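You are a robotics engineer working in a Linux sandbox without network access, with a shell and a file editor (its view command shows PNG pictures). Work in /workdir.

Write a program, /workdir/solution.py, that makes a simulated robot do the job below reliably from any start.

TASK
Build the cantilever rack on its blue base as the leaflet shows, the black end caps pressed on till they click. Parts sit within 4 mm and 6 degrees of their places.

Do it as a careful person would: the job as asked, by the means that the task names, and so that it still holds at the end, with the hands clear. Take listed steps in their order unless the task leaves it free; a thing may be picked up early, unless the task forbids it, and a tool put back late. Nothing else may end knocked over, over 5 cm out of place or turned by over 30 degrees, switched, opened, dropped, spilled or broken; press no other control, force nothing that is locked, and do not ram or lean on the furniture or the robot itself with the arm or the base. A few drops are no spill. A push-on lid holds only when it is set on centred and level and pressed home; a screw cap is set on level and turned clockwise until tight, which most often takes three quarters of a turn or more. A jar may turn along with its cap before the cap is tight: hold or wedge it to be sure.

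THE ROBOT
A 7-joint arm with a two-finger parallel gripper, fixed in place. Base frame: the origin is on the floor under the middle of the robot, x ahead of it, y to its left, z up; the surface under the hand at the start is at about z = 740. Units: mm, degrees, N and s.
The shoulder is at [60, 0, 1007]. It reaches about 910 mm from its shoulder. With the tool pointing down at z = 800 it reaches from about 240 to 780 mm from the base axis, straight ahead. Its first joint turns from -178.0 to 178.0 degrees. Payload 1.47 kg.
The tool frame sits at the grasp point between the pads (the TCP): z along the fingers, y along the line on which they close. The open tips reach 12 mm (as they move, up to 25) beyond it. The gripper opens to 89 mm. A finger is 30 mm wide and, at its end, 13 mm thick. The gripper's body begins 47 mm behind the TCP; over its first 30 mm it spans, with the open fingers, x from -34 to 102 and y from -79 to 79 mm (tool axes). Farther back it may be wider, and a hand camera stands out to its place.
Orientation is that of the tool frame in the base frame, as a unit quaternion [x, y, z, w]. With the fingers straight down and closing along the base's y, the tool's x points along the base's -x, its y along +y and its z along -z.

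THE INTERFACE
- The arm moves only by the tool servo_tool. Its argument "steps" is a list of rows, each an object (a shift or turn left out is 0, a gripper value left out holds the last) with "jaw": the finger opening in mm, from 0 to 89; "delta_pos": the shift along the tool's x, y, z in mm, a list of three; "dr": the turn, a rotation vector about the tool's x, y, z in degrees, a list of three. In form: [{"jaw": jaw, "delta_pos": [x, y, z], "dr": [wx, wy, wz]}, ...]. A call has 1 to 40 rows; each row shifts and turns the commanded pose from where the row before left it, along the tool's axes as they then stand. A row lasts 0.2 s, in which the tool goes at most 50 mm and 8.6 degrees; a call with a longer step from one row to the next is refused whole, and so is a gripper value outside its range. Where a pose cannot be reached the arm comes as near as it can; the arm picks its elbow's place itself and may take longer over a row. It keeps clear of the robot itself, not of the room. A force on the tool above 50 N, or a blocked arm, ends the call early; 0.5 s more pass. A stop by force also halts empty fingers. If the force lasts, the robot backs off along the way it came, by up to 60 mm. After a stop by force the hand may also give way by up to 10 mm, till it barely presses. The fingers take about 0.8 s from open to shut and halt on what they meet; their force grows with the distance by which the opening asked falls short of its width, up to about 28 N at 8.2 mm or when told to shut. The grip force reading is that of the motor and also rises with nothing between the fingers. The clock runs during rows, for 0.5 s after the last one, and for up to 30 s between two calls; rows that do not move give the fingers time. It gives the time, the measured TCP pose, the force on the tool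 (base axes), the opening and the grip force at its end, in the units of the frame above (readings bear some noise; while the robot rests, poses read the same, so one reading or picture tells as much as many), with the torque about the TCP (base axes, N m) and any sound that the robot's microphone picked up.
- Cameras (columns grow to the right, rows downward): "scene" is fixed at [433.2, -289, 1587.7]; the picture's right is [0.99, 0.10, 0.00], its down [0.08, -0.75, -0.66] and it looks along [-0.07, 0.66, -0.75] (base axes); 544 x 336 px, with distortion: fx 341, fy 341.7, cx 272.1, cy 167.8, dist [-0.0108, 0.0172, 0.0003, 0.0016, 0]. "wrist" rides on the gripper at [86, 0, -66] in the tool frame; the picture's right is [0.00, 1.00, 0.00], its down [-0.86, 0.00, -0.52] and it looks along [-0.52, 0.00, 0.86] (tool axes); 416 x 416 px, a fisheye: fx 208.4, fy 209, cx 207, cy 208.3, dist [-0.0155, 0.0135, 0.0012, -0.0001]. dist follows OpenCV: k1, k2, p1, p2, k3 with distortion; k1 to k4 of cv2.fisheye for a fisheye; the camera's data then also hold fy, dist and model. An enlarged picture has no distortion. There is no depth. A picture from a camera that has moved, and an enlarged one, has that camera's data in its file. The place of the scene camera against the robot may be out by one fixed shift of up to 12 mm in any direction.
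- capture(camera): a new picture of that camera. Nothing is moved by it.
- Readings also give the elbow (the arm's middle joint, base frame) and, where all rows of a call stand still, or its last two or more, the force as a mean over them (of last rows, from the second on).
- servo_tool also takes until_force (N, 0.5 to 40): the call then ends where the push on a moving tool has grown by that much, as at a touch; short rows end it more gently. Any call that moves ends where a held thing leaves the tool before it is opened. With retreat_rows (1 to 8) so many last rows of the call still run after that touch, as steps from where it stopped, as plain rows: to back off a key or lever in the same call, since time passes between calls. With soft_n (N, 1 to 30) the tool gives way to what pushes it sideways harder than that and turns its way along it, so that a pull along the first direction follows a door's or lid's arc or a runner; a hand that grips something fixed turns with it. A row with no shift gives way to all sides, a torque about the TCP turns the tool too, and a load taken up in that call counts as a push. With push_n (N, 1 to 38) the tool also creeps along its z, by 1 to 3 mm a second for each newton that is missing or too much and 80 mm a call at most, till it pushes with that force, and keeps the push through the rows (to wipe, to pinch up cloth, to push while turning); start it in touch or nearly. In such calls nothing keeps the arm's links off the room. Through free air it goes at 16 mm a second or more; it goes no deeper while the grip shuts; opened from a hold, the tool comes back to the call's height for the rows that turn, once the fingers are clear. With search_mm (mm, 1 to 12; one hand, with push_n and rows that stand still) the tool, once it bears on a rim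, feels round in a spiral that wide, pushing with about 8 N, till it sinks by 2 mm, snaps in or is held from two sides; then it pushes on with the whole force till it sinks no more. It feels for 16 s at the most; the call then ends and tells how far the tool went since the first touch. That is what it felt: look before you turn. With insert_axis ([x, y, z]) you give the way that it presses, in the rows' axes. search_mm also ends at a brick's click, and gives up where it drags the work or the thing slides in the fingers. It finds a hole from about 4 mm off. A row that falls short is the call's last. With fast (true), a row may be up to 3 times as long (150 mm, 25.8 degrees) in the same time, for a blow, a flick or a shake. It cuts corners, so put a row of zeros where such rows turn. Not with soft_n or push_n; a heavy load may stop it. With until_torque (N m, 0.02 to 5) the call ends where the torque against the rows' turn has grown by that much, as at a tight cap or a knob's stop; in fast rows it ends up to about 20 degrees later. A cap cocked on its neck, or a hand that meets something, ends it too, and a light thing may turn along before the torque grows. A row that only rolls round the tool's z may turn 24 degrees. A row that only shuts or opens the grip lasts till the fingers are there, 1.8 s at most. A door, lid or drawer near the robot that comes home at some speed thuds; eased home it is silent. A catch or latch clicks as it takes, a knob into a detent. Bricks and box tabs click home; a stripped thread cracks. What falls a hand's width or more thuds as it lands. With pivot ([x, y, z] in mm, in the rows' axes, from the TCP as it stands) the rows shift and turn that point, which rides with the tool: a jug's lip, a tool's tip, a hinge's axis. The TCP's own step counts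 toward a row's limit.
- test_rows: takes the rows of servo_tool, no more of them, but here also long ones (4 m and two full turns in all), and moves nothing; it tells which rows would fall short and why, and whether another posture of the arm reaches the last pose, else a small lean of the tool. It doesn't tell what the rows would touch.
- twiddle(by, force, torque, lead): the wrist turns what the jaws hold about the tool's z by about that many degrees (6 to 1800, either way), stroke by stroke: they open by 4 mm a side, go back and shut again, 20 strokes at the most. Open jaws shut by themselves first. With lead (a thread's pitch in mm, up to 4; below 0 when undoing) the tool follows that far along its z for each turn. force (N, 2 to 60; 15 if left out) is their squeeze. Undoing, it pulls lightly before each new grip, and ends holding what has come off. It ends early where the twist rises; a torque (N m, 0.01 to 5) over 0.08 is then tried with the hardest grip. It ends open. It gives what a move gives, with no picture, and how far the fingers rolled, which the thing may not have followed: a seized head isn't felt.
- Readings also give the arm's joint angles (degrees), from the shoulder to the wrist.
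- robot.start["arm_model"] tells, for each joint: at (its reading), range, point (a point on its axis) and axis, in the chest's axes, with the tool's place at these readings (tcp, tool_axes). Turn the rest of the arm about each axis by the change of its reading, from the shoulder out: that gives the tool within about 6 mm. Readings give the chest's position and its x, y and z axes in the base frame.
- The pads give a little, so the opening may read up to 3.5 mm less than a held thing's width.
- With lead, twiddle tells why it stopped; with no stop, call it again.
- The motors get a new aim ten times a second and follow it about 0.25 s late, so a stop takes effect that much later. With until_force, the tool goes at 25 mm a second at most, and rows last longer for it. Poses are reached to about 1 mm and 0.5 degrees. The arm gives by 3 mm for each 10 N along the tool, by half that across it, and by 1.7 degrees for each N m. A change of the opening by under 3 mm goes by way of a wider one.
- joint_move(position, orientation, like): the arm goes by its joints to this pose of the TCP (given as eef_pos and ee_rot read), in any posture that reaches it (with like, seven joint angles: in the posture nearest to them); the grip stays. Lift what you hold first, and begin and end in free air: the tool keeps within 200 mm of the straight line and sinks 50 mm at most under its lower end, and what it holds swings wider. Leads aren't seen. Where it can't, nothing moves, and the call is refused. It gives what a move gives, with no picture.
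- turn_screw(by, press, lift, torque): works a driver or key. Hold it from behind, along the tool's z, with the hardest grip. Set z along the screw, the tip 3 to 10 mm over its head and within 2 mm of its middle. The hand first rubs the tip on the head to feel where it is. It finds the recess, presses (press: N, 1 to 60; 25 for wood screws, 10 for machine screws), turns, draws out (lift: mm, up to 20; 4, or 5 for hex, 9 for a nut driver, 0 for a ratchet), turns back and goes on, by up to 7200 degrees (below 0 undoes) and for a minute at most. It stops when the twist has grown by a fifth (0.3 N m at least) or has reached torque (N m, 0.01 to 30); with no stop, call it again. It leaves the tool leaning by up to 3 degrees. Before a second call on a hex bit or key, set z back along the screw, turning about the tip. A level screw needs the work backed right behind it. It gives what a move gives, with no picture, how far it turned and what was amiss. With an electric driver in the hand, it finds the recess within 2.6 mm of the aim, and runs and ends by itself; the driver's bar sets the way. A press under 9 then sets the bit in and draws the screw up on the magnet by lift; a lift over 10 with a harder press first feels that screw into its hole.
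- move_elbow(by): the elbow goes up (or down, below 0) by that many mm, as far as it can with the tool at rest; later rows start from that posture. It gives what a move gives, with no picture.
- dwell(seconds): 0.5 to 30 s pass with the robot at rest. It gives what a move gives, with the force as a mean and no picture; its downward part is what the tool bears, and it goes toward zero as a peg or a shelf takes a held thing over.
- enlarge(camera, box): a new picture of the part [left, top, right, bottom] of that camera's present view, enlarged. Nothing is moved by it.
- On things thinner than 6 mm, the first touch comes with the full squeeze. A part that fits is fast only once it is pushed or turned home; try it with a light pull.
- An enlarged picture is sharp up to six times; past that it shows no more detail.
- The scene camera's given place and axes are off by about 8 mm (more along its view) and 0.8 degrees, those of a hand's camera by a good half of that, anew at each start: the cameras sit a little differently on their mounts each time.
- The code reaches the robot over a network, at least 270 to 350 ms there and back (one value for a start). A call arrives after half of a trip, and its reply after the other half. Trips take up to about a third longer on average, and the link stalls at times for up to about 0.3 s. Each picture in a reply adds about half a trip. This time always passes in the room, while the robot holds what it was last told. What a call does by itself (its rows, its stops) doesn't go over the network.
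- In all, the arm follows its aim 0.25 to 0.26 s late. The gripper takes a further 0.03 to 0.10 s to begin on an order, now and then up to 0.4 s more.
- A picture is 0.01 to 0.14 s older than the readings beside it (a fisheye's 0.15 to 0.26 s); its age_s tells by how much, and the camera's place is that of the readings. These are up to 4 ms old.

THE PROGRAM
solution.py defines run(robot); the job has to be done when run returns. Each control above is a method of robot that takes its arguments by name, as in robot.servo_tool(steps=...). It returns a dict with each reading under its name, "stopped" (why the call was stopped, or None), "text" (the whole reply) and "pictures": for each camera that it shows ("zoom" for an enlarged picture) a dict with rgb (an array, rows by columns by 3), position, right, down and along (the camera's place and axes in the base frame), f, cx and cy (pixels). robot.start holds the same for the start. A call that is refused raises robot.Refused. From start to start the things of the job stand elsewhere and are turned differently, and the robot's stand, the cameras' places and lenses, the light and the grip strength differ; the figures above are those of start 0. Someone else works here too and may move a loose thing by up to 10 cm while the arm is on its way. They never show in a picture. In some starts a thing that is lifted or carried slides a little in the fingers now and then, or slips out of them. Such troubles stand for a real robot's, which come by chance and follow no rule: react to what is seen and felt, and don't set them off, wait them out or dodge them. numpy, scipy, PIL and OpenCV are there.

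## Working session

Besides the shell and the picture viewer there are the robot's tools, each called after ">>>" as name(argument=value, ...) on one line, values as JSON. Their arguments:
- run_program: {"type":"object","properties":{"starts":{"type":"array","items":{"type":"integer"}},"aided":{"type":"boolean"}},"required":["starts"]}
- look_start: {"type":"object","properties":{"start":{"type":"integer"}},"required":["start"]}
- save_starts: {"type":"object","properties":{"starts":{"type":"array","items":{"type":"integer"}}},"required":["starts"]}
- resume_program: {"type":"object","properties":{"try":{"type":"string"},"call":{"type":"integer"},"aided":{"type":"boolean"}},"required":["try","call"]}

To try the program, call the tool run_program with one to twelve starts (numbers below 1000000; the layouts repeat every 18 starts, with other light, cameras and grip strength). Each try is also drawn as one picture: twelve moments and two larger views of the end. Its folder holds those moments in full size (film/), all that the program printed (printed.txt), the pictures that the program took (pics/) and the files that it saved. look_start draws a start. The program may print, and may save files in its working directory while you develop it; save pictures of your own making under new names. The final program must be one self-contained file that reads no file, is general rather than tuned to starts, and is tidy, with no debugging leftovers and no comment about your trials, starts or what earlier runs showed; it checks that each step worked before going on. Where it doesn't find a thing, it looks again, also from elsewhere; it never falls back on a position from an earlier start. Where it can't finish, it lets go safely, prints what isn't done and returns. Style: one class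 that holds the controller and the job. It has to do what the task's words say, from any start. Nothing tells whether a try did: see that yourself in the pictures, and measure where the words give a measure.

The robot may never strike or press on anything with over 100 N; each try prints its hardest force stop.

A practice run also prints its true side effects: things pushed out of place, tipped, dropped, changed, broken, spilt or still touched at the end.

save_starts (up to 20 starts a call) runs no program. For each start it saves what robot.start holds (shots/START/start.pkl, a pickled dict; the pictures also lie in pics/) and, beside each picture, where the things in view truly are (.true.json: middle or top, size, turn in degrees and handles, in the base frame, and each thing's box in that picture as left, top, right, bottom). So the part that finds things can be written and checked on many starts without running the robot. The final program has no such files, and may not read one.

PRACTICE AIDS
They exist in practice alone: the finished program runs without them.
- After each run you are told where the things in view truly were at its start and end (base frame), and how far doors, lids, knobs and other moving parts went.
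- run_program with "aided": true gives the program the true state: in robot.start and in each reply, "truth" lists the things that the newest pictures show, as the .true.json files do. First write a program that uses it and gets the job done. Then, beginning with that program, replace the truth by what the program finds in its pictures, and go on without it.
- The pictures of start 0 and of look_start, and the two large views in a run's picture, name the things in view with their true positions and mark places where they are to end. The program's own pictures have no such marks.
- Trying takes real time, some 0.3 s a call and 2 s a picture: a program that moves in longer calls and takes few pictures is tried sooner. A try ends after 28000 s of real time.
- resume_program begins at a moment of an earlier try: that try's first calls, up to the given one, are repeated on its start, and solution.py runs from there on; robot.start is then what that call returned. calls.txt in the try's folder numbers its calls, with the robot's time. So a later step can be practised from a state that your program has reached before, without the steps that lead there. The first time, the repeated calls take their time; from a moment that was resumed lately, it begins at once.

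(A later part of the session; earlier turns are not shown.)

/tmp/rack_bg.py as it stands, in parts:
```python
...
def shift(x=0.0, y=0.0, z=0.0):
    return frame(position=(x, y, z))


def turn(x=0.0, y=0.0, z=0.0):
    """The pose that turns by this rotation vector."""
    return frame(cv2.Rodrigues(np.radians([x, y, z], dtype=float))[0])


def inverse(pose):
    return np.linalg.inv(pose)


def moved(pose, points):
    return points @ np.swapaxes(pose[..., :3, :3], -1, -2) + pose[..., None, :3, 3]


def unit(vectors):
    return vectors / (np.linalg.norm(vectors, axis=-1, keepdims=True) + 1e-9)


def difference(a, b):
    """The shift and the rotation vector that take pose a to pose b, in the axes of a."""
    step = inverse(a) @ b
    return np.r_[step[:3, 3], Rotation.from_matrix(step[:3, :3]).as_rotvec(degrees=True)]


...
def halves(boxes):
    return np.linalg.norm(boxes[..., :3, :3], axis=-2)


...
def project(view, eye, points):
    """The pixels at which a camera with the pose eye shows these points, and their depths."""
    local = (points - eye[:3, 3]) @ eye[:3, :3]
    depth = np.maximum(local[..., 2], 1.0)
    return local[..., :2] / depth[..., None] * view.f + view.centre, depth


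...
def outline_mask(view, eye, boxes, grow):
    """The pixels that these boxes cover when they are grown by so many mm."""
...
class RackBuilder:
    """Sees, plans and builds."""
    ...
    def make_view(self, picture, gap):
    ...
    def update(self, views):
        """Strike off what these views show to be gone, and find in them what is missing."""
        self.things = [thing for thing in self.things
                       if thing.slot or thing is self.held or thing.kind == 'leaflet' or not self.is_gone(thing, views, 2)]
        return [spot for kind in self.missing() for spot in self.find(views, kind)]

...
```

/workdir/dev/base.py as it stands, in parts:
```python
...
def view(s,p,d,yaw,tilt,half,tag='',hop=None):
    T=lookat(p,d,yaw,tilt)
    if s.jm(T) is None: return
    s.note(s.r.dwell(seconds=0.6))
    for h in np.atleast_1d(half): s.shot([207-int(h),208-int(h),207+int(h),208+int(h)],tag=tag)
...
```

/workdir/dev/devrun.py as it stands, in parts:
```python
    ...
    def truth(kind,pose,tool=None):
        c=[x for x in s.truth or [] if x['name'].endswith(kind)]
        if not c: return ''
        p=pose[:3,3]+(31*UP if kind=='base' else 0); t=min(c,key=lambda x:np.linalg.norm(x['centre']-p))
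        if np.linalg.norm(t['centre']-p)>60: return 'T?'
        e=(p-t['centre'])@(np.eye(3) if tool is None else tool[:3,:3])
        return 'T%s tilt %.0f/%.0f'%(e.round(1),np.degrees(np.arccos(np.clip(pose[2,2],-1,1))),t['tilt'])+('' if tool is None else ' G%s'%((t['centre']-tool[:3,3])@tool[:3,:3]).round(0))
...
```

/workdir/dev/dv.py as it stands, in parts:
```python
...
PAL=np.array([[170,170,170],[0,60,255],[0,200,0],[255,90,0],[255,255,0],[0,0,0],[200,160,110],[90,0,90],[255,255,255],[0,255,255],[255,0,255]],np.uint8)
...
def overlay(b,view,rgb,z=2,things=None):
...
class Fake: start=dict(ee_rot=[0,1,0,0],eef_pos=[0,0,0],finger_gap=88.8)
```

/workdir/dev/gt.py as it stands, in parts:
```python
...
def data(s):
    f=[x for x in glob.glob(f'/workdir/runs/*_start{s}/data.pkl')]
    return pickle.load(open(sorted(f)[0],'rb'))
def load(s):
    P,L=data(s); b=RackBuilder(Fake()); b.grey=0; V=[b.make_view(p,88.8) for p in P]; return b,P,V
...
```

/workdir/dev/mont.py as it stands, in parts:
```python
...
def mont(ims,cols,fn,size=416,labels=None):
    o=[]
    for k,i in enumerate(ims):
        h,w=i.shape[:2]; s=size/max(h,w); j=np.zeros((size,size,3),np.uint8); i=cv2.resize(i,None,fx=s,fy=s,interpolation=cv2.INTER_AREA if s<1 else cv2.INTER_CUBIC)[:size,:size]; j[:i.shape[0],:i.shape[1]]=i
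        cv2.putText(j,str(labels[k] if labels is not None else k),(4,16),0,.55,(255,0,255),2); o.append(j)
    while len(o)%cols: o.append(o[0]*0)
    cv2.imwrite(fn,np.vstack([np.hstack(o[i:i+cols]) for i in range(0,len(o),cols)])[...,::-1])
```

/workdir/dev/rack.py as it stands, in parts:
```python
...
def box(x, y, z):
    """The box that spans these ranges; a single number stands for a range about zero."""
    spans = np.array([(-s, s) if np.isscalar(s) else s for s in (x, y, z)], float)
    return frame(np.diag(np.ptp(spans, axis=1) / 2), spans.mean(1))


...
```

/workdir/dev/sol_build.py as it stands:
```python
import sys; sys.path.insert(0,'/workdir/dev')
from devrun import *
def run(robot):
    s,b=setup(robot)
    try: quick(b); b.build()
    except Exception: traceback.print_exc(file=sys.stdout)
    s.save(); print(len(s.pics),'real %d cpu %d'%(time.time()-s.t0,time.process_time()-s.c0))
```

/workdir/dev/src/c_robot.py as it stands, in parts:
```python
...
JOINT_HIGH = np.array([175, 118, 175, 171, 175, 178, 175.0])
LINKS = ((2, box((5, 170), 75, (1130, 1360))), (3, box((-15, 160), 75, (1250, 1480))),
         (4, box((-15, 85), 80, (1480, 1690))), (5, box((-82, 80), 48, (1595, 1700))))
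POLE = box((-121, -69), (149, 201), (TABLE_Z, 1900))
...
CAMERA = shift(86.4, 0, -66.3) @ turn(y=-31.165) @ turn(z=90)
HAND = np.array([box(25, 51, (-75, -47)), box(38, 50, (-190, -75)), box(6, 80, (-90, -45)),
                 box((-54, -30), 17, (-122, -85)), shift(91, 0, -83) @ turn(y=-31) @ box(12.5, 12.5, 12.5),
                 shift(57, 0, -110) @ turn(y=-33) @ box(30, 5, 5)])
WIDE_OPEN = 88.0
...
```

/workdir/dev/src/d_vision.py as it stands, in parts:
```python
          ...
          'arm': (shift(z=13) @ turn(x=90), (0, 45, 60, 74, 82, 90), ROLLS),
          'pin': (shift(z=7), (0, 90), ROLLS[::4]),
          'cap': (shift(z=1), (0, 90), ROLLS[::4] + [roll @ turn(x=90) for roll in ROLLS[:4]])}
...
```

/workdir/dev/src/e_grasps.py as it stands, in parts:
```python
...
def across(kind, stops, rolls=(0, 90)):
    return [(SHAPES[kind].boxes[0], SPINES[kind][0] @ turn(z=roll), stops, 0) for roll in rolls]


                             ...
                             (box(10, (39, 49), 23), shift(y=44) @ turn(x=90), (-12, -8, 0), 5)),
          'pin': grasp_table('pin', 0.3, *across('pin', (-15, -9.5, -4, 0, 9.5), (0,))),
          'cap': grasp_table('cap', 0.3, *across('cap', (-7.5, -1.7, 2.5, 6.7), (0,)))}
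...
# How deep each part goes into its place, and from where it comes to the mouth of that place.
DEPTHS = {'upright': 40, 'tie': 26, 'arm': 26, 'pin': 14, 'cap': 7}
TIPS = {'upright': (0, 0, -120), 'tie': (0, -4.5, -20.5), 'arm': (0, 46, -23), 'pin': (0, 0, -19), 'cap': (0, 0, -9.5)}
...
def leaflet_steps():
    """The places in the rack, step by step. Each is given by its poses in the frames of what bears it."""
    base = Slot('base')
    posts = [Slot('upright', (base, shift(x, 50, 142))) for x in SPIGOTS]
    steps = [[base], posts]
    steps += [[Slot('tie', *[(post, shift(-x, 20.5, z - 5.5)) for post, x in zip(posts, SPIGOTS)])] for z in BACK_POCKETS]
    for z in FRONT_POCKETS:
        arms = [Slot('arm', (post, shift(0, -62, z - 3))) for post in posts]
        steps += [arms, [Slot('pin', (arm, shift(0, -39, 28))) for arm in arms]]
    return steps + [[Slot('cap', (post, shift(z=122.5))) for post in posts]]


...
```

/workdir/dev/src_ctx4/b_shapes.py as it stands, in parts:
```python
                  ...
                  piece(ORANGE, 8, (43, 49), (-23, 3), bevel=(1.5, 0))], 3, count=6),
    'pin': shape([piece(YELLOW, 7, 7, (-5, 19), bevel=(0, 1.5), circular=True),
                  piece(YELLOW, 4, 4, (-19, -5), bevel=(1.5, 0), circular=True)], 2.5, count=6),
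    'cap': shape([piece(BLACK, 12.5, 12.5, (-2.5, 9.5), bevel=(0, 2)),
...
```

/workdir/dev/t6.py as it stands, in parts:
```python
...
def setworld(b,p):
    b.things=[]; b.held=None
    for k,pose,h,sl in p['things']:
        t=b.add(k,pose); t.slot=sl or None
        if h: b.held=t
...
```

View /tmp/m.png

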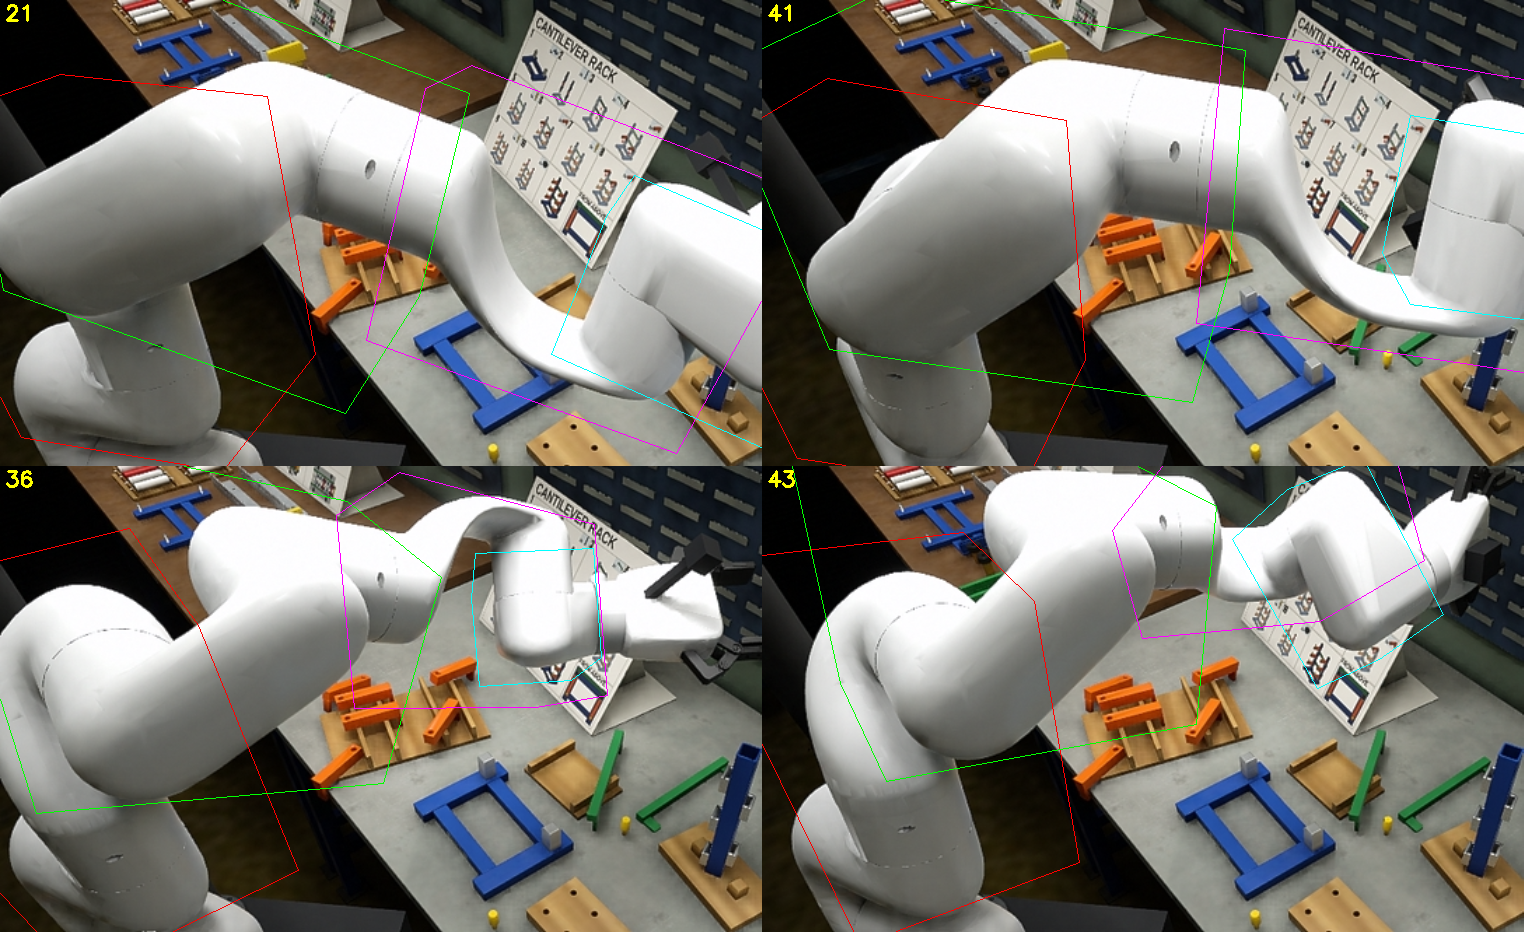

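```bash
cd /workdir/dev; cp sol_build.py ../solution.py; python3 - <<'E'
import re
p='src/c_robot.py'; s=open(p).read()
s=s.replace("""LINKS = ((2, box((5, 170), 75, (1130, 1360))), (3, box((-15, 160), 75, (1250, 1480))),
         (4, box((-15, 85), 80, (1480, 1690))), (5, box((-82, 80), 48, (1595, 1700))))""",
"""LINKS = ((2, box((5, 165), 70, (1130, 1355))), (3, box((15, 162), (-120, 0), (1250, 1430))),
         (3, box((-12, 82), 47, (1350, 1530))), (4, box((-8, 78), (-108, 0), (1500, 1686))),
         (4, box((-8, 78), (0, 66), (1580, 1686))), (5, box((-84, 35), 48, (1595, 1712))))""")
s=s.replace("box(38, 50, (-190, -75)), box(6, 80, (-90, -45)),","box(38, 50, (-155, -75)), box(6, 80, (-90, -45)),")
s=s.replace("shift(57, 0, -110) @ turn(y=-33) @ box(30, 5, 5)])","shift(57, 0, -110) @ turn(y=-33) @ box(30, 5, 5), box(52, 52, (-190, -155))])")
open(p,'w').write(s)
p='src/b_shapes.py'; s=open(p).read()
s=s.replace("7, 7, (-5, 19)","7, 7, (-3, 19)").replace("4, 4, (-19, -5)","4, 4, (-19, -3)")
open(p,'w').write(s)
p='src/e_grasps.py'; s=open(p).read()
s=s.replace("shift(0, -39, 28)","shift(0, -39, 26)").replace("'pin': 14,","'pin': 16,").replace("across('pin', (-15, -9.5, -4, 0, 9.5), (0,))","across('pin', (-16, -9, -4, 0, 9), (0,))")
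open(p,'w').write(s)
p='src/d_vision.py'; s=open(p).read()
s=s.replace("'pin': (shift(z=7),","'pin': (shift(z=8),")
open(p,'w').write(s)
E
python3 build.py; cat slips.py t7.py dv.py
```

```text
import re,sys,glob,numpy as np
for f in sys.argv[1:]:
    prev=None;out=[];n=0
    for l in open(f+'/log.txt'):
        if ' took ' in l: prev=None; n+=1
        m=re.search(r'^(\d+) \S+ grip (\w+) .* tilt (\d+)/(\d+) G\[(.*)\]',l)
        if m:
            g=np.array(m[5].split(),float)
            if prev is not None and abs(g-prev).max()>2: out.append('%s %s %s t%d'%(m[1],m[2],(g-prev).astype(int),int(m[4])-int(m[3])))
            prev=g
    print(f[-14:],n,'; '.join(out))
from t6 import *
res={}
for r,m in (('016_start74',[3.11,6.79,5.63,0.04,-0.12,0.12]),('016_start81',[4.52,-0.59,-0.16,0.2,0.13,0.23]),('016_start86',[-1.12,0.48,-6.52,-0.14,0.16,0.02]),('016_start90',[3.42,4.18,-7.54,-0.37,-0.08,-0.52])):
  b,P,V,L=loadrun(r); b.mount=stepped(CAMERA,np.array(m))
  for p,v in zip(P,V):
    if 'things' not in p: continue
    setworld(b,p)
    if not b.held: continue
    t=b.held; tr=min([x for x in p['truth'] if x['name'].endswith(t.kind)],key=lambda x:np.linalg.norm(x['centre']-t.pose[:3,3]))
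    t.pose=t.pose.copy(); t.pose[:3,3]=tr['centre']
    S=b.sights([v],t.kind,t.pose,t); grip=inverse(v.tool)@t.pose; R=v.tool[:3,:3]; row=[]
    for sp in ((3,.3,3,.3,6,.3),(.5,.3,.5,.3,.4,.3),(.2,.3,.2,.3,.2,.3)):
        pose,sh=b.fit(t.kind,t.pose,S,(3,2,1.5,1.5),firmness(sp,inverse(grip)@shift(z=12))); row+=[*((pose[:3,3]-tr['centre'])@R)[[0,2]],rack.LASTD[0],sh]
    res.setdefault(t.kind+('-top' if t.kind=='upright' and abs(grip[2,2])>.9 else ''),[]).append(row)
for k,v in res.items(): print(k,len(v)); print(np.mean(v,0)); print(np.std(v,0))
import sys,pickle,time,json,glob; sys.path.insert(0,'/workdir/dev')
from rack import *
import rack
from mont import mont
np.set_printoptions(suppress=True,precision=2,linewidth=170)
PAL=np.array([[170,170,170],[0,60,255],[0,200,0],[255,90,0],[255,255,0],[0,0,0],[200,160,110],[90,0,90],[255,255,255],[0,255,255],[255,0,255]],np.uint8)
def truth(L):
    th={}
    for f in sorted(glob.glob(f'/workdir/shots/{L%18}/pics/*.true.json')):
        for t in json.load(open(f))['things']: th[(t['name'],tuple(t['centre']))]=t
    return [dict(t,kind=t['name'].split()[-1]) for t in th.values()]
def overlay(b,view,rgb,z=2,things=None):
    im=cv2.resize(rgb,None,fx=z,fy=z,interpolation=cv2.INTER_CUBIC)
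    for t in things or b.things:
        S=b.sights([view],t.kind,t.pose,t); L=inverse(t.pose)
        if not S: continue
        (v,eye,boxes,cols),=S
        pts,out,off,found,g,_=match_edges(SHAPES[t.kind],L@eye,view,2,(L@boxes,cols))
        for u,f in zip(project(view,L@eye,pts)[0],found&(abs(off)<.5+.7*g)):
            cv2.circle(im,(int(((u[0]+.5)*z-.5)*8),int(((u[1]+.5)*z-.5)*8)),8,(0,255,255) if f else (255,0,255),-1,cv2.LINE_AA,3)
    return im
def compare(b,L):
    out=[]
    for t in truth(L):
        c=[x for x in b.all_of(t['kind'])]
        if not c: out.append(t['kind']+':none'); continue
        ctr=lambda x:(x.pose@[0,0,31 if x.kind=='base' else 0,1])[:3]
        x=min(c,key=lambda x:np.linalg.norm(ctr(x)-t['centre'])); d=np.linalg.norm(ctr(x)-t['centre']); tilt=np.degrees(np.arccos(np.clip(x.pose[2,2],-1,1)))
        if d>2.2 or abs(tilt-t['tilt'])>5: out.append('%s@%s d%.1f tilt %d/%d'%(t['kind'],[int(v) for v in t['centre']],d,tilt,t['tilt']))
    miss={k:s.count-len(b.all_of(k)) for k,s in SHAPES.items() if len(b.all_of(k))!=s.count}
    return miss,out
class Fake: start=dict(ee_rot=[0,1,0,0],eef_pos=[0,0,0],finger_gap=88.8)
```

```bash
cd /workdir/dev; python3 slips.py ../runs/016_* ../runs/017_* | cut -c1-900; for r in 016_start74 016_start81 016_start86 016_start90 017_start105 017_start107 017_start108; do echo $r; grep -B1 "regrip.*True" ../runs/$r/log.txt | grep -v "^--" | cut -c1-130 | sed 's/  */ /g' | paste - - | awk '{print}' | cut -c1-230 | head -16; done
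```

```text
ns/016_start74 9 
ns/016_start81 2 
ns/016_start86 11 
ns/016_start90 7 
s/017_start103 10 166 tie [5 1 6] t0
s/017_start105 57 239 tie [0 0 8] t3; 297 tie [0 0 4] t3; 458 tie [3 0 8] t7; 505 tie [1 0 3] t2; 594 tie [2 0 7] t6; 641 tie [1 0 4] t2; 675 tie [-4  1  3] t2; 756 tie [-2  0  3] t1; 786 tie [2 0 4] t3; 978 tie [0 0 5] t3; 984 tie [2 0 5] t4; 1264 arm [ 0 -1  3] t0; 1573 arm [4 0 4] t0; 1624 arm [-4  0  3] t0
s/017_start107 9 
s/017_start108 8 
016_start74
016_start81
016_start86
016_start90
017_start105
78 237s grip upright [-0.8 -0.1 0.4 -0. 0.1 -0.1] 0.5 T[-0.8 -0.9 -1.6] tilt 0/0 G[-8. 1. 50.]	78 237s regrip upright True [-1.6 -0.2 0.7 0. -0.1 -0.1] 0.61 T[-1.8 -0.9 -1.4] tilt 0/0 G[-8. 1. 50.]
82 251s grip upright [ 0. 0. 0.3 -0. 0.1 -0. ] 0.53 T[-0.7 0.3 -0.1] tilt 0/0 G[-9. -0. 49.]	82 252s regrip upright True [-0.4 -0. 1. -0. 0.5 -0. ] 0.7 T[-0.9 0.3 0.6] tilt 1/0 G[-9. -0. 49.]
156 417s grip tie [-0. -0.2 0.1 -0. -0.2 -0. ] 0.32 T[ 2.3 -0. -2.9] tilt 90/91 G[72. -0. 69.]	156 417s regrip tie True [ 8.6 -0.3 12. 0. -3.1 -0.1] 0.55 T[ 8.1 -0.2 12.8] tilt 93/91 G[72. -0. 69.]
159 430s grip tie [-0. -0.1 -0. -0. 0. 0. ] 0.47 T[ 7.2 -0.2 12.5] tilt 90/89 G[73. -0. 69.]	159 430s regrip tie True [-6.1 -0.2 10.9 0. 3.3 0. ] 0.56 T[ 5. -0.3 18.6] tilt 87/89 G[73. -0. 69.]
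162 440s grip tie [ 0. -0.1 -0.1 -0. -0. 0. ] 0.53 T[ 5.3 -1.1 18.4] tilt 90/92 G[73. 1. 70.]	162 440s regrip tie True [ 6. -0.1 2.7 0. -1.4 0. ] 0.67 T[ 9.4 -1.2 23.1] tilt 91/92 G[73. 1. 70.]
233 592s grip tie [ 0. -0.1 0. -0. 0.1 -0. ] 0.48 T[ 0.7 -0.3 0. ] tilt 0/0 G[-37. 0. 20.]	233 592s regrip tie True [-7. -0.2 2.8 -0. 0.2 -0. ] 0.69 T[-6.3 -0.3 2.9] tilt 0/0 G[-37. 0. 20.]
239 611s grip tie [ 0.4 0.2 0.2 -0. 0.8 -0.2] 0.33 T[-5.6 0.4 -3.5] tilt 91/94 G[-37. -0. 28.]	239 611s regrip tie True [ 3.4 -0.1 3.8 0.2 3.7 -0.1] 0.73 T[-2. 0. 2.2] tilt 94/94 G[-37. -0. 28.]
268 681s grip tie [ 0. -0.2 0. -0. -0.1 -0. ] 0.49 T[ 1.7 -0.3 -0.1] tilt 0/0 G[-37. 0. 21.]	268 681s regrip tie True [-7.3 -0.2 2.6 -0. -0.3 -0. ] 0.68 T[-5.6 -0.3 2.4] tilt 0/0 G[-37. 0. 21.]
297 760s grip tie [-0.1 -0.1 0.1 -0. 1.1 -0.1] 0.25 T[ 0.2 0.2 -4.3] tilt 1/4 G[-36. -0. 25.]	297 761s regrip tie True [-3. -0.2 3.6 0. 4.5 -0. ] 0.67 T[-2.1 0. 1.3] tilt 4/4 G[-36. -0. 25.]
331 840s grip tie [-0.1 -0.2 -0. -0. 0.2 -0. ] 0.48 T[ 1. -0.5 -0.5] tilt 0/0 G[-37. 0. 21.]	331 841s regrip tie True [-7.2 -0.2 2.9 -0.1 0.5 0. ] 0.71 T[-6. -0.5 2.6] tilt 0/0 G[-37. 0. 21.]
385 966s grip tie [ 0. -0.2 0. -0. 0. -0. ] 0.49 T[1. 0.1 0.1] tilt 0/0 G[-36. -0. 21.]	385 966s regrip tie True [-3.7 -0.1 -0.2 -0. 0.1 -0. ] 0.7 T[-2.7 0.1 -0. ] tilt 0/0 G[-36. -0. 21.]
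416 1048s grip tie [ 0. -0.1 0. -0. 0.1 -0. ] 0.51 T[ 1.2 0.6 -0.5] tilt 0/0 G[-37. -1. 21.]	416 1048s regrip tie True [-7.3 -0.2 2.6 -0. 0.2 -0. ] 0.68 T[-6.1 0.5 2.1] tilt 0/0 G[-37. -1. 21.]
423 1071s grip tie [ 0.2 -0. 0. -0. 0.2 -0.1] 0.6 T[-6. 0.3 1.8] tilt 90/90 G[-37. -0. 22.]	423 1071s regrip tie True [ 4.9 -0.1 -0. 0.1 0.5 -0.1] 0.75 T[-1.3 0.3 1.9] tilt 90/90 G[-37. -0. 22.]
452 1137s grip tie [-0.1 -0.1 -0. -0. -0.2 -0. ] 0.49 T[ 0.3 -0.3 -0.1] tilt 0/1 G[-36. 0. 21.]	452 1137s regrip tie True [-5. -0.1 -0.3 -0.1 -0.3 -0. ] 0.69 T[-4.5 -0.3 -0.5] tilt 0/1 G[-36. 0. 21.]
458 1158s grip tie [ 0.9 -0.6 0.3 -0.2 0.1 0.6] 0.23 T[-6.4 -1. -8.9] tilt 90/97 G[-33. -0. 29.]	458 1158s regrip tie True [ 3.7 -0.3 8.1 0.2 7.5 -0.1] 0.79 T[-2.2 -0.3 4.1] tilt 98/97 G[-33. -0. 29.]
500 1268s grip tie [ 0. -0.2 0. -0. 0. -0. ] 0.47 T[ 1.5 -0.1 -0.1] tilt 0/0 G[-38. -0. 21.]	500 1268s regrip tie True [-7.5 -0.2 2.5 -0. 0.1 0. ] 0.69 T[-6. -0.1 2.5] tilt 0/0 G[-38. -0. 21.]
017_start107
66 190s grip upright [-0.1 0. 0.1 0. -0.2 0.1] 0.52 T[ 0.5 -0.1 0.3] tilt 98/98 G[34. 0. 24.]	66 190s regrip upright True [-2.9 -0. 3. 0. -1.3 0.1] 0.61 T[-2.6 -0.1 3.8] tilt 99/98 G[34. 0. 24.]
200 492s grip arm [ 0.2 0. 0.6 0. -0.3 0. ] 0.62 T[ 1. -0.3 -1.5] tilt 0/0 G[18. 0. 15.]	200 493s regrip arm True [-1.2 0. 2.2 -0. -0.4 0.1] 0.77 T[-0.5 -0.3 0.1] tilt 0/0 G[18. 0. 15.]
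254 604s grip pin [-0.1 0. 0.1 -0.1 -0. 0. ] 0.34 T[-0. 0. -1.] tilt 0/0 G[-0. 0. 23.]	254 605s regrip pin True [-11.7 0. 9.2 -0.1 9.6 0. ] 0.48 T[-10. -0. 8.1] tilt 10/0 G[-0. 0. 23.]
017_start108
72 220s grip upright [ 0.2 0.2 -0. -0. 0.1 0.1] 0.44 T[ 0.5 -0.6 -1. ] tilt 0/0 G[-0. 1. 88.]	72 221s regrip upright True [-6.9 0.3 12.7 0. 1.9 -0. ] 0.6 T[-4.3 -0.5 11.7] tilt 2/0 G[-0. 1. 88.]
```

```bash
cd /workdir/dev; cat > hand_data.py <<'E'
"""Collect in-hand pictures with truth."""
from t6 import *
out=[]
for r in sorted(glob.glob('/workdir/runs/01[67]_*')):
    P,L=pickle.load(open(r+'/data.pkl','rb')); prev=None
    for p in P:
        if 'things' not in p: continue
        h=[t for t in p['things'] if t[2]]
        if not h: prev=None; continue
        k,pose=h[0][:2]; c=[x for x in p['truth'] or [] if x['name'].endswith(k)]
        t=min(c,key=lambda x:np.linalg.norm(x['centre']-pose[:3,3])) if c else None
        if t is not None and np.linalg.norm(t['centre']-pose[:3,3])>40: t=None
        out.append(dict(p,run=r[-8:].split('t')[-1],kind=k,true=t,first=prev is None)); prev=p
pickle.dump(out,open('/tmp/hand.pkl','wb')); print(len(out))
E
OMP_NUM_THREADS=1 python3 hand_data.py; cat > hshow.py <<'E'
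from t6 import *
H=pickle.load(open('/tmp/hand.pkl','rb'))
def get(a):
    r,c=a.split(':'); return min([h for h in H if h['run']==r],key=lambda h:abs(h['call']-int(c)))
def prep(p):
    b=RackBuilder(Fake()); b.greys=[p['grey']]; v=b.make_view(p,p['gap']); b.mount=p['mount']; setworld(b,p); return b,v
if __name__=='__main__':
    ims=[];l2=[];lab=[]
    for a in sys.argv[1:]:
        p=get(a); b,v=prep(p)
        if p['true']: b.held.pose=b.held.pose.copy(); b.held.pose[:3,3]=p['true']['centre']
        ims.append(overlay(b,v,np.uint8(255*(p['rgb']/255)**.7),1,[b.held])); l2.append(PAL[v.label]); lab.append(a)
    mont(ims+l2,len(ims),'/tmp/m.png',1600//len(ims) if len(ims)>3 else 420,lab+lab)
E
OMP_NUM_THREADS=1 python3 hshow.py 105:156 105:233 105:239 107:254 108:72
```

```text
267
```

View /tmp/m.png

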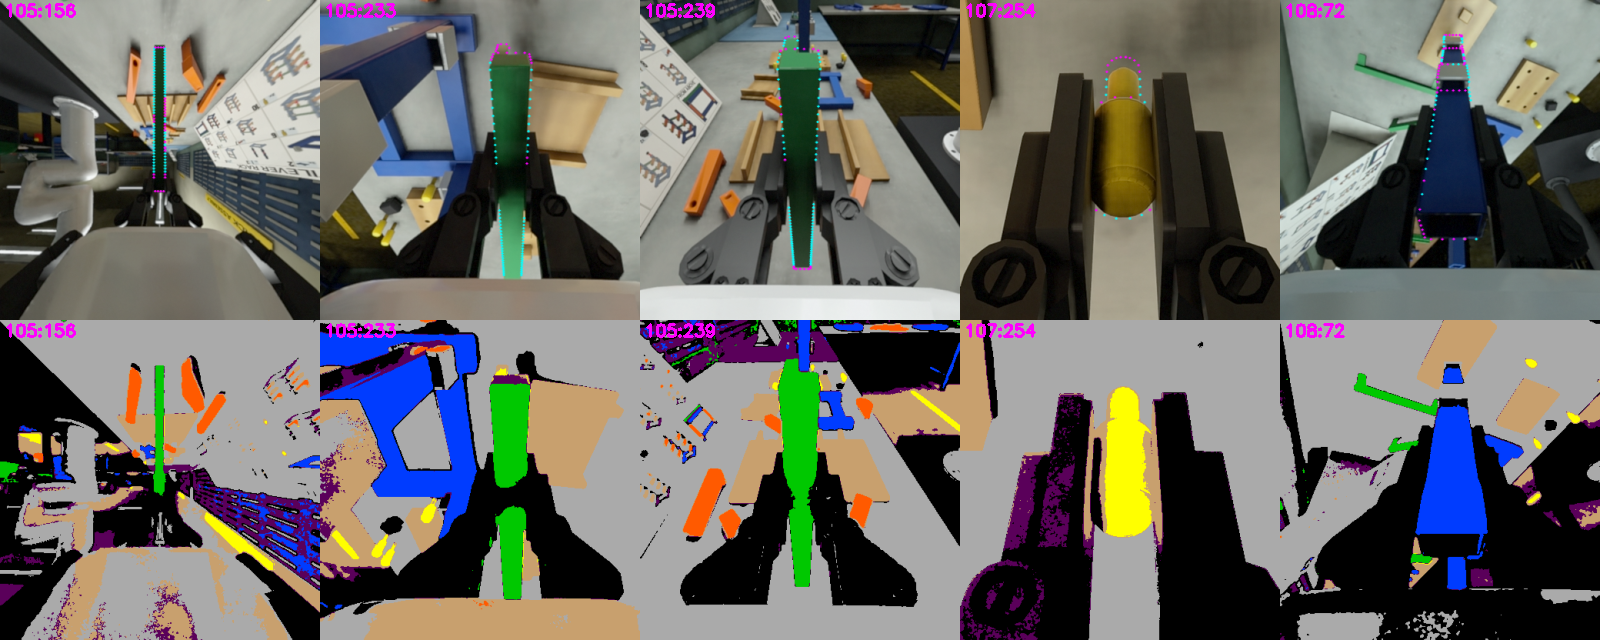

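```bash
cd /workdir/dev; cat > hcases.py <<'E'
from hshow import *
def cases():
    out=[]; g0=None
    for p in H:
        if p['first']: g0=None
        if not p['true']: continue
        b,v=prep(p); grip=inverse(v.tool)@b.held.pose; G=moved(inverse(v.tool),np.array([p['true']['centre']]))[0]
        tilt=np.degrees(np.arccos(np.clip(b.held.pose[2,2],-1,1)))
        ok=np.linalg.norm((G-grip[:3,3])[[0,2]])<(3 if p['kind']=='pin' else 1.7) and abs(tilt-p['true']['tilt'])<1.6
        if g0 is None:
            if not ok: continue
            g0=grip; G0=G
            if p['kind']=='pin': g0=g0.copy(); g0[[0,2],3]=G[[0,2]]
        slid=np.linalg.norm((G-G0)[[0,2]])>2.3
        out.append((p['run']+':%d'%p['call'],g0,G,slid))
    return out
if __name__=='__main__':
    C=cases(); pickle.dump(C,open('/tmp/hcases.pkl','wb')); print(len(C),sum(c[3] for c in C))
    from collections import Counter; print(Counter(get(c[0])['kind'] for c in C))
E
OMP_NUM_THREADS=1 python3 hcases.py
```

```text
200 36
Counter({'tie': 115, 'arm': 40, 'upright': 27, 'pin': 18})
```

```bash
cd /workdir/dev; cat > hmatch.py <<'E'
from hshow import *
from multiprocessing import Pool
import os
Q=dict(c=.02,s0=.02,cross=3.,reg=1.,neg=.25,pen=.004,crease=1.,al=2.5); Q.update(eval('dict(%s)'%os.environ.get('Q','')))
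def edge_maps(view):
    light=np.log(view.tone+Q['c']); maps=[]
    for axis,sig in enumerate(((Q['al'],.8),(.8,Q['al']))):
        slope=np.linalg.norm(np.gradient(cv2.GaussianBlur(light,(0,0),sigmaX=sig[0],sigmaY=sig[1]),axis=axis),axis=2)
        ridge=np.maximum(slope-cv2.blur(slope,(1,11)[::1-2*axis]),0)
        peak=cv2.dilate(ridge,np.ones((11,1)[::1-2*axis],np.uint8))
        maps.append(ridge/(peak+Q['s0']))
    return maps
def unhidden(form,origins,points):
    pace=1/((origins[:,None]-points).astype(np.float32)+1e-6); free=True
    for bx in form.boxes:
        mid=(bx[:3,3]-points).astype(np.float32)*pace; half=(halves(bx)-1.6).astype(np.float32)*np.abs(pace)
        lo,hi=mid-half,mid+half
        en=np.maximum(np.maximum(lo[...,0],lo[...,1]),lo[...,2]); le=np.minimum(np.minimum(hi[...,0],hi[...,1]),hi[...,2])
        free=free&((en>le)|(en<0))
    return free
def sample(im,px): return cv2.remap(im,px.astype(np.float32),None,cv2.INTER_LINEAR)
def merits(kind,view,mount,grips,maps,votes,shown,tol):
    form=SHAPES[kind]; poses=inverse(mount)@grips; origins=inverse(poses)[:,:3,3]
    def pix(points):
        l=moved(poses,points); d=np.maximum(l[...,2],15); return l[...,:2]/d[...,None]*view.f+view.centre,d
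    cross=np.abs(form.tangent@grips[0,1,:3])>.7
    on=np.flatnonzero(cross|(np.arange(len(cross))%3==0))
    px,d=pix(form.edge[on]); facing=np.einsum('mkj,nj->nmk',form.sides[on],origins)-np.einsum('mkj,mj->mk',form.sides[on],form.edge[on])
    sharp=np.einsum('mj,mj->m',form.sides[on,0],form.sides[on,1])<.5
    sil=facing[...,0]*facing[...,1]<0
    w=np.where(sil,1,Q['crease']*((facing[...,0]>0)&sharp))*unhidden(form,origins,form.edge[on])*sample(shown,px)*np.where(cross[on],Q['cross'],3)*(100/d)
    r=int(tol*view.f/100); e=[sample(cv2.dilate(m,np.ones((2*r+1,)*2,np.uint8)),px) for m in maps]
    E=(w*(np.where(cross[on],e[0],e[1])-Q['neg'])).sum(1); 
    on=np.arange(0,len(form.face),len(form.face)//200+1); on=on[form.colours[form.face_piece[on]]!=GREY]
    px,d=pix(form.face[on]); cos=np.einsum('mj,nmj->nm',form.normal[on],unit(origins[:,None]-form.face[on]))
    a=np.maximum(cos,0)*np.clip(cos*2.5,0,1)*form.area[on]*unhidden(form,origins,form.face[on])*(100/d)**2*sample(shown,px)
    R=(a*sample(votes,px)).sum(1)
    return E/(w[0].sum()+5)*1+Q['reg']*R/(a[0].sum()+20),E/(w.sum(1)+5),R/(a.sum(1)+20)
def measure(b,view,firm):
    kind=b.held.kind; pad=shift(z=12); rnd=np.random.default_rng(0); form=SHAPES[kind]
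    eye=view.tool@b.mount; maps=edge_maps(view); shown=np.float32(~outline_mask(view,eye,view.hand[-2:],2))
    table=VOTES[form.colours[0]].copy()
    if kind!='cap': table[[BLACK,OTHER,WOOD]]=-.1,-.2,-.2
    votes=np.float32(table[view.label]); votes[outline_mask(view,eye,view.hand[:-2],0)&(view.label==BLACK)]=0 if kind=='cap' else -.3
    def grips(S):
        T=np.tile(np.eye(4),(len(S),1,1)); c,s=np.cos(np.radians(S[:,3])),np.sin(np.radians(S[:,3])); T[:,0,0]=T[:,2,2]=c; T[:,0,2]=s; T[:,2,0]=-s; T[:,:3,3]=S[:,:3]
        return pad@T@inverse(pad)@firm
    def climb(S,stages,pen):
        for sp,n,tol in stages:
            S=np.vstack([np.zeros(4),S,np.repeat(S,n,0)+rnd.normal(size=(len(S)*n,4))*sp])
            m,E,R=merits(kind,view,b.mount,grips(S),maps,votes,shown,tol); m=m-pen*np.linalg.norm(S*(1,3,1,.7),axis=1)
            o=np.argsort(-m)[:20]; S=S[o]
        return S[0],m[o[0]],E[o[0]],R[o[0]]
    s0=climb(np.zeros((1,4)),[((.6,.3,.6,.4),100,.3)],.03)
    s1=climb(np.c_[np.zeros((5,3)),[-35,-12,0,12,35]],[((6,0,6,9),400,1.8),((1.5,.2,1.5,1.5),30,.9),((.7,.2,.7,.7),30,.3),((.4,.2,.4,.4),20,.3)],Q['pen'])
    return s0,s1,grips(s0[0][None])[0],grips(s1[0][None])[0]
def one(c):
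    name,g0,G,slid=c; p=get(name); b,v=prep(p); rnd=np.random.default_rng(p['call']); out=[]
    s0,s1,ga,gb=measure(b,v,g0); out.append((name,p['kind'],'real' if slid else 'firm',s0,s1,(gb[:3,3]-G)[[0,2]],(ga[:3,3]-G)[[0,2]],0))
    if not slid:
        a=rnd.uniform(0,6.3); r=rnd.uniform(3,12); th=rnd.normal()*4
        f=shift(r*np.cos(a),0,12+r*np.sin(a))@turn(y=th)@shift(z=-12)@g0
        s0,s1,ga,gb=measure(b,v,f); out.append((name,p['kind'],'made',s0,s1,(gb[:3,3]-g0[:3,3])[[0,2]],(ga[:3,3]-g0[:3,3])[[0,2]],np.linalg.norm(difference(g0,gb)[3:])))
    return out
def report(R):
    for kind in ('tie','arm','upright','pin'):
        for t in ('firm','real','made'):
            r=[x for x in R if x[1]==kind and x[2]==t]
            if not r: continue
            gain=np.array([x[4][1]-x[3][1] for x in r]); err=np.array([np.linalg.norm(x[5]) for x in r]); 
            print(kind,t,len(r),'gain',np.percentile(gain,[0,10,50,90,100]),'err',np.percentile(err,[50,75,90,100]),'ang',np.percentile([x[7] for x in r],[50,90]).round(1))
if __name__=='__main__':
    C=pickle.load(open('/tmp/hcases.pkl','rb')); C=[c for k,c in enumerate(C) if get(c[0])['kind']!='tie' or k%3==0]; t=time.time()
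    with Pool(2) as p: R=sum(p.map(one,C),[])
    pickle.dump(R,open('/tmp/hres.pkl','wb')); report(R); print(time.time()-t)
E
OMP_NUM_THREADS=1 OPENBLAS_NUM_THREADS=1 python3 hmatch.py
```

```text
tie firm 31 gain [0.03 0.09 0.26 0.41 0.59] err [17.86 20.22 21.29 78.91] ang [0. 0.]
tie real 8 gain [0.17 0.22 0.4  0.5  0.5 ] err [19.48 20.66 22.62 25.1 ] ang [0. 0.]
tie made 31 gain [0.06 0.2  0.41 0.63 0.78] err [16.45 21.46 23.59 77.22] ang [0.9 3.1]
arm firm 33 gain [-0.05  0.01  0.04  0.17  0.26] err [ 1.47  2.5  10.29 18.66] ang [0. 0.]
arm real 7 gain [0.05 0.13 0.28 0.4  0.42] err [0.93 1.62 2.45 2.74] ang [0. 0.]
arm made 33 gain [0.06 0.24 0.43 0.69 1.2 ] err [ 1.85  7.12 13.3  19.96] ang [ 0.7 16.7]
upright firm 25 gain [0.02 0.03 0.47 5.77 6.77] err [ 9.64 16.34 19.55 46.66] ang [0. 0.]
upright real 2 gain [0.71 0.8  1.18 1.56 1.66] err [14.45 14.82 15.05 15.2 ] ang [0. 0.]
upright made 25 gain [0.18 0.31 0.75 5.25 8.45] err [11.44 17.18 25.97 29.65] ang [ 7.7 57.6]
pin firm 18 gain [-0.18 -0.13  0.02  0.11  0.15] err [ 2.51  5.29  7.15 21.92] ang [0. 0.]
pin made 18 gain [0.08 0.12 0.29 0.7  0.8 ] err [ 4.08  5.92 17.75 21.22] ang [ 6.6 37.1]
54.8113968372345
```

```bash
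cd /workdir/dev; python3 - <<'E'
s=open('hmatch.py').read()
a=s.index("    w=np.where(sil"); b=s.index("def measure")
s=s[:a]+'''    run=np.linalg.norm(pix(form.edge[on]+form.tangent[on])[0]-px,axis=2)*100/view.f
    w=np.where(sil,1,Q['crease']*((facing[...,0]>0)&sharp))*unhidden(form,origins,form.edge[on])*sample(shown,px)*np.where(cross[on],Q['cross'],3)*np.minimum(run,Q['run'])
    r=int(tol*view.f/100); e=[sample(cv2.dilate(m,np.ones((2*r+1,)*2,np.uint8)),px) for m in maps]
    E=(w*(np.where(cross[on],e[0],e[1])-Q['neg'])).sum(1); 
    on=np.arange(0,len(form.face),len(form.face)//300+1); on=on[form.colours[form.face_piece[on]]!=GREY]
    px,d=pix(form.face[on]); ray=origins[:,None]-form.face[on]; r=np.linalg.norm(ray,axis=2); cos=np.einsum('mj,nmj->nm',form.normal[on],ray)/r
    a=np.maximum(cos,0)*form.area[on]*unhidden(form,origins,form.face[on])*(100/r)**2*sample(shown,px)
    v=sample(votes,px); R=(a*np.where(v<0,v*np.clip(cos*2.5,0,1),v)).sum(1)
    k=Q['norm']; W,A=w.sum(1),a.sum(1)
    return E/(k*W+(1-k)*W[0]+5)+Q['reg']*R/(k*A+(1-k)*A[0]+20),E/(W+5),R/(A+20)
'''+s[b:]
s=s.replace("al=2.5)","al=2.5,norm=0.,run=1.5)")
open('hmatch.py','w').write(s)
E
export OMP_NUM_THREADS=1 OPENBLAS_NUM_THREADS=1; for q in "norm=0" "norm=.7" "norm=.7,reg=.3"; do echo $q; Q=$q python3 hmatch.py; done
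```

```text
norm=0
tie firm 31 gain [  0.     0.04   0.12   0.25 587.08] err [15.9  17.27 19.12 34.66] ang [0. 0.]
tie real 8 gain [0.19 0.21 0.27 0.39 0.4 ] err [ 2.7   9.67 22.99 27.34] ang [0. 0.]
tie made 31 gain [    0.07     0.14     0.39     0.75 14084.34] err [ 6.62 21.52 24.23 36.79] ang [ 2.6 22. ]
arm firm 33 gain [0.01 0.01 0.05 0.17 0.32] err [ 1.49  2.12  3.16 11.06] ang [0. 0.]
arm real 7 gain [0.12 0.21 0.31 0.49 0.52] err [1.58 1.97 2.31 2.34] ang [0. 0.]
arm made 33 gain [0.22 0.29 0.54 0.67 0.95] err [ 1.81  2.56  5.66 11.13] ang [1.1 7.3]
upright firm 25 gain [   0.02    0.03    0.47   76.92 1160.48] err [ 9.76 11.18 16.26 19.63] ang [0. 0.]
upright real 2 gain [0.03 0.06 0.15 0.24 0.27] err [4.56 6.4  7.51 8.25] ang [0. 0.]
upright made 25 gain [   0.12    0.27    1.39  127.76 3237.14] err [ 8.46 16.58 20.65 24.92] ang [11.2 56. ]
pin firm 18 gain [-0.15 -0.13  0.    0.08  0.11] err [ 2.95  4.94  8.35 14.1 ] ang [0. 0.]
pin made 18 gain [0.09 0.1  0.35 0.69 0.73] err [ 3.17  6.43 12.56 20.39] ang [ 6.6 24.3]
93.59368634223938
norm=.7
tie firm 31 gain [0.01 0.03 0.13 0.18 0.32] err [3.44 4.04 4.8  5.93] ang [0. 0.]
tie real 8 gain [0.23 0.27 0.33 0.39 0.42] err [ 3.44  4.03  7.68 14.36] ang [0. 0.]
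tie made 31 gain [0.04 0.13 0.35 0.55 0.68] err [4.8  5.6  6.31 7.28] ang [1.4 2.2]
arm firm 33 gain [0.01 0.02 0.06 0.19 0.35] err [1.53 2.04 2.72 3.57] ang [0. 0.]
arm real 7 gain [0.18 0.26 0.34 0.56 0.59] err [2.06 2.43 2.73 2.88] ang [0. 0.]
arm made 33 gain [0.22 0.33 0.5  0.68 0.9 ] err [1.81 2.24 2.68 3.91] ang [0.6 3. ]
upright firm 25 gain [0.01 0.02 0.04 0.2  0.55] err [ 1.08  1.55  6.55 14.21] ang [0. 0.]
upright real 2 gain [0.03 0.05 0.15 0.24 0.27] err [4.54 6.38 7.48 8.21] ang [0. 0.]
upright made 25 gain [0.15 0.23 0.42 0.83 1.02] err [ 1.8   2.94 13.46 22.51] ang [ 1.  14.4]
pin firm 18 gain [0.03 0.03 0.06 0.12 0.13] err [1.54 2.82 3.57 4.4 ] ang [0. 0.]
pin made 18 gain [0.1  0.2  0.41 0.72 0.76] err [ 2.42  3.67  6.58 14.63] ang [1.9 5.9]
99.81914138793945
norm=.7,reg=.3
tie firm 31 gain [0.02 0.03 0.1  0.14 0.24] err [2.39 2.89 3.81 4.38] ang [0. 0.]
tie real 8 gain [0.17 0.22 0.27 0.32 0.34] err [1.72 2.89 3.62 4.02] ang [0. 0.]
tie made 31 gain [0.12 0.14 0.25 0.39 0.48] err [3.69 4.77 5.28 7.08] ang [1.3 1.9]
arm firm 33 gain [0.   0.01 0.04 0.17 0.27] err [1.61 1.89 2.31 3.83] ang [0. 0.]
arm real 7 gain [0.17 0.24 0.3  0.41 0.42] err [1.63 1.99 2.31 2.37] ang [0. 0.]
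arm made 33 gain [0.14 0.31 0.4  0.51 0.64] err [1.69 2.49 3.6  6.57] ang [0.7 3. ]
upright firm 25 gain [0.01 0.02 0.03 0.18 0.3 ] err [1.12 1.89 3.43 8.51] ang [0. 0.]
upright real 2 gain [0.02 0.04 0.1  0.17 0.19] err [4.78 6.83 8.07 8.89] ang [0. 0.]
upright made 25 gain [0.14 0.17 0.29 0.47 0.62] err [1.64 2.84 6.95 9.  ] ang [0.7 3.7]
pin firm 18 gain [0.02 0.03 0.05 0.11 0.14] err [1.46 1.99 2.62 3.31] ang [0. 0.]
pin made 18 gain [0.09 0.18 0.32 0.52 0.59] err [2.12 3.84 4.73 5.74] ang [2.4 6.7]
94.0425431728363
```

```bash
cd /workdir/dev; export OMP_NUM_THREADS=1 OPENBLAS_NUM_THREADS=1; python3 - <<'E'
from hshow import *
R=pickle.load(open('/tmp/hres.pkl','rb'))
for k in ('tie','arm','upright','pin'):
    r=[x for x in R if x[1]==k and x[2]=='firm']; print(k,np.median([x[5] for x in r],0),np.std([x[5] for x in r],0),'firm',np.median([x[6] for x in r],0),np.median([x[4][0] for x in r],0))
C={c[0]:c for c in pickle.load(open('/tmp/hcases.pkl','rb'))}
ims=[]
for kind,n in (('tie',20),('tie',3),('arm',5),('arm',30),('upright',3),('pin',4)):
    name,g0,G,sl=[c for c in C.values() if get(c[0])['kind']==kind and not c[3]][n]; p=get(name); b,v=prep(p); b.held.pose=v.tool@g0
    im=overlay(b,v,np.uint8(255*(p['rgb']/255)**.6),4,[b.held]); px=project(v,v.tool@b.mount,moved(b.held.pose,SHAPES[kind].edge))[0]; px=px[(px>0).all(1)&(px<416).all(1)]
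    x=int(np.median(px[:,0])*4); y=int(max(px[:,1].min()*4-30,0)); ims.append(im[y:y+520,max(x-260,0):max(x-260,0)+520])
mont(ims,3,'/tmp/m.png',520,['']*6)
E
```

```text
tie [-0.68  2.16] [0.56 1.38] firm [-0.47  0.09] [-0.86 -0.06  2.29  0.86]
arm [-1.2   0.73] [0.72 0.89] firm [-0.49  0.  ] [-0.72 -0.    0.88 -0.31]
upright [ 0.31 -0.45] [2.56 0.95] firm [ 0.33 -0.28] [ 0.37  0.08 -0.52 -0.57]
pin [-1.15  0.42] [1.   0.75] firm [-0.48 -0.34] [-0.99 -0.25  0.49 -0.42]
```

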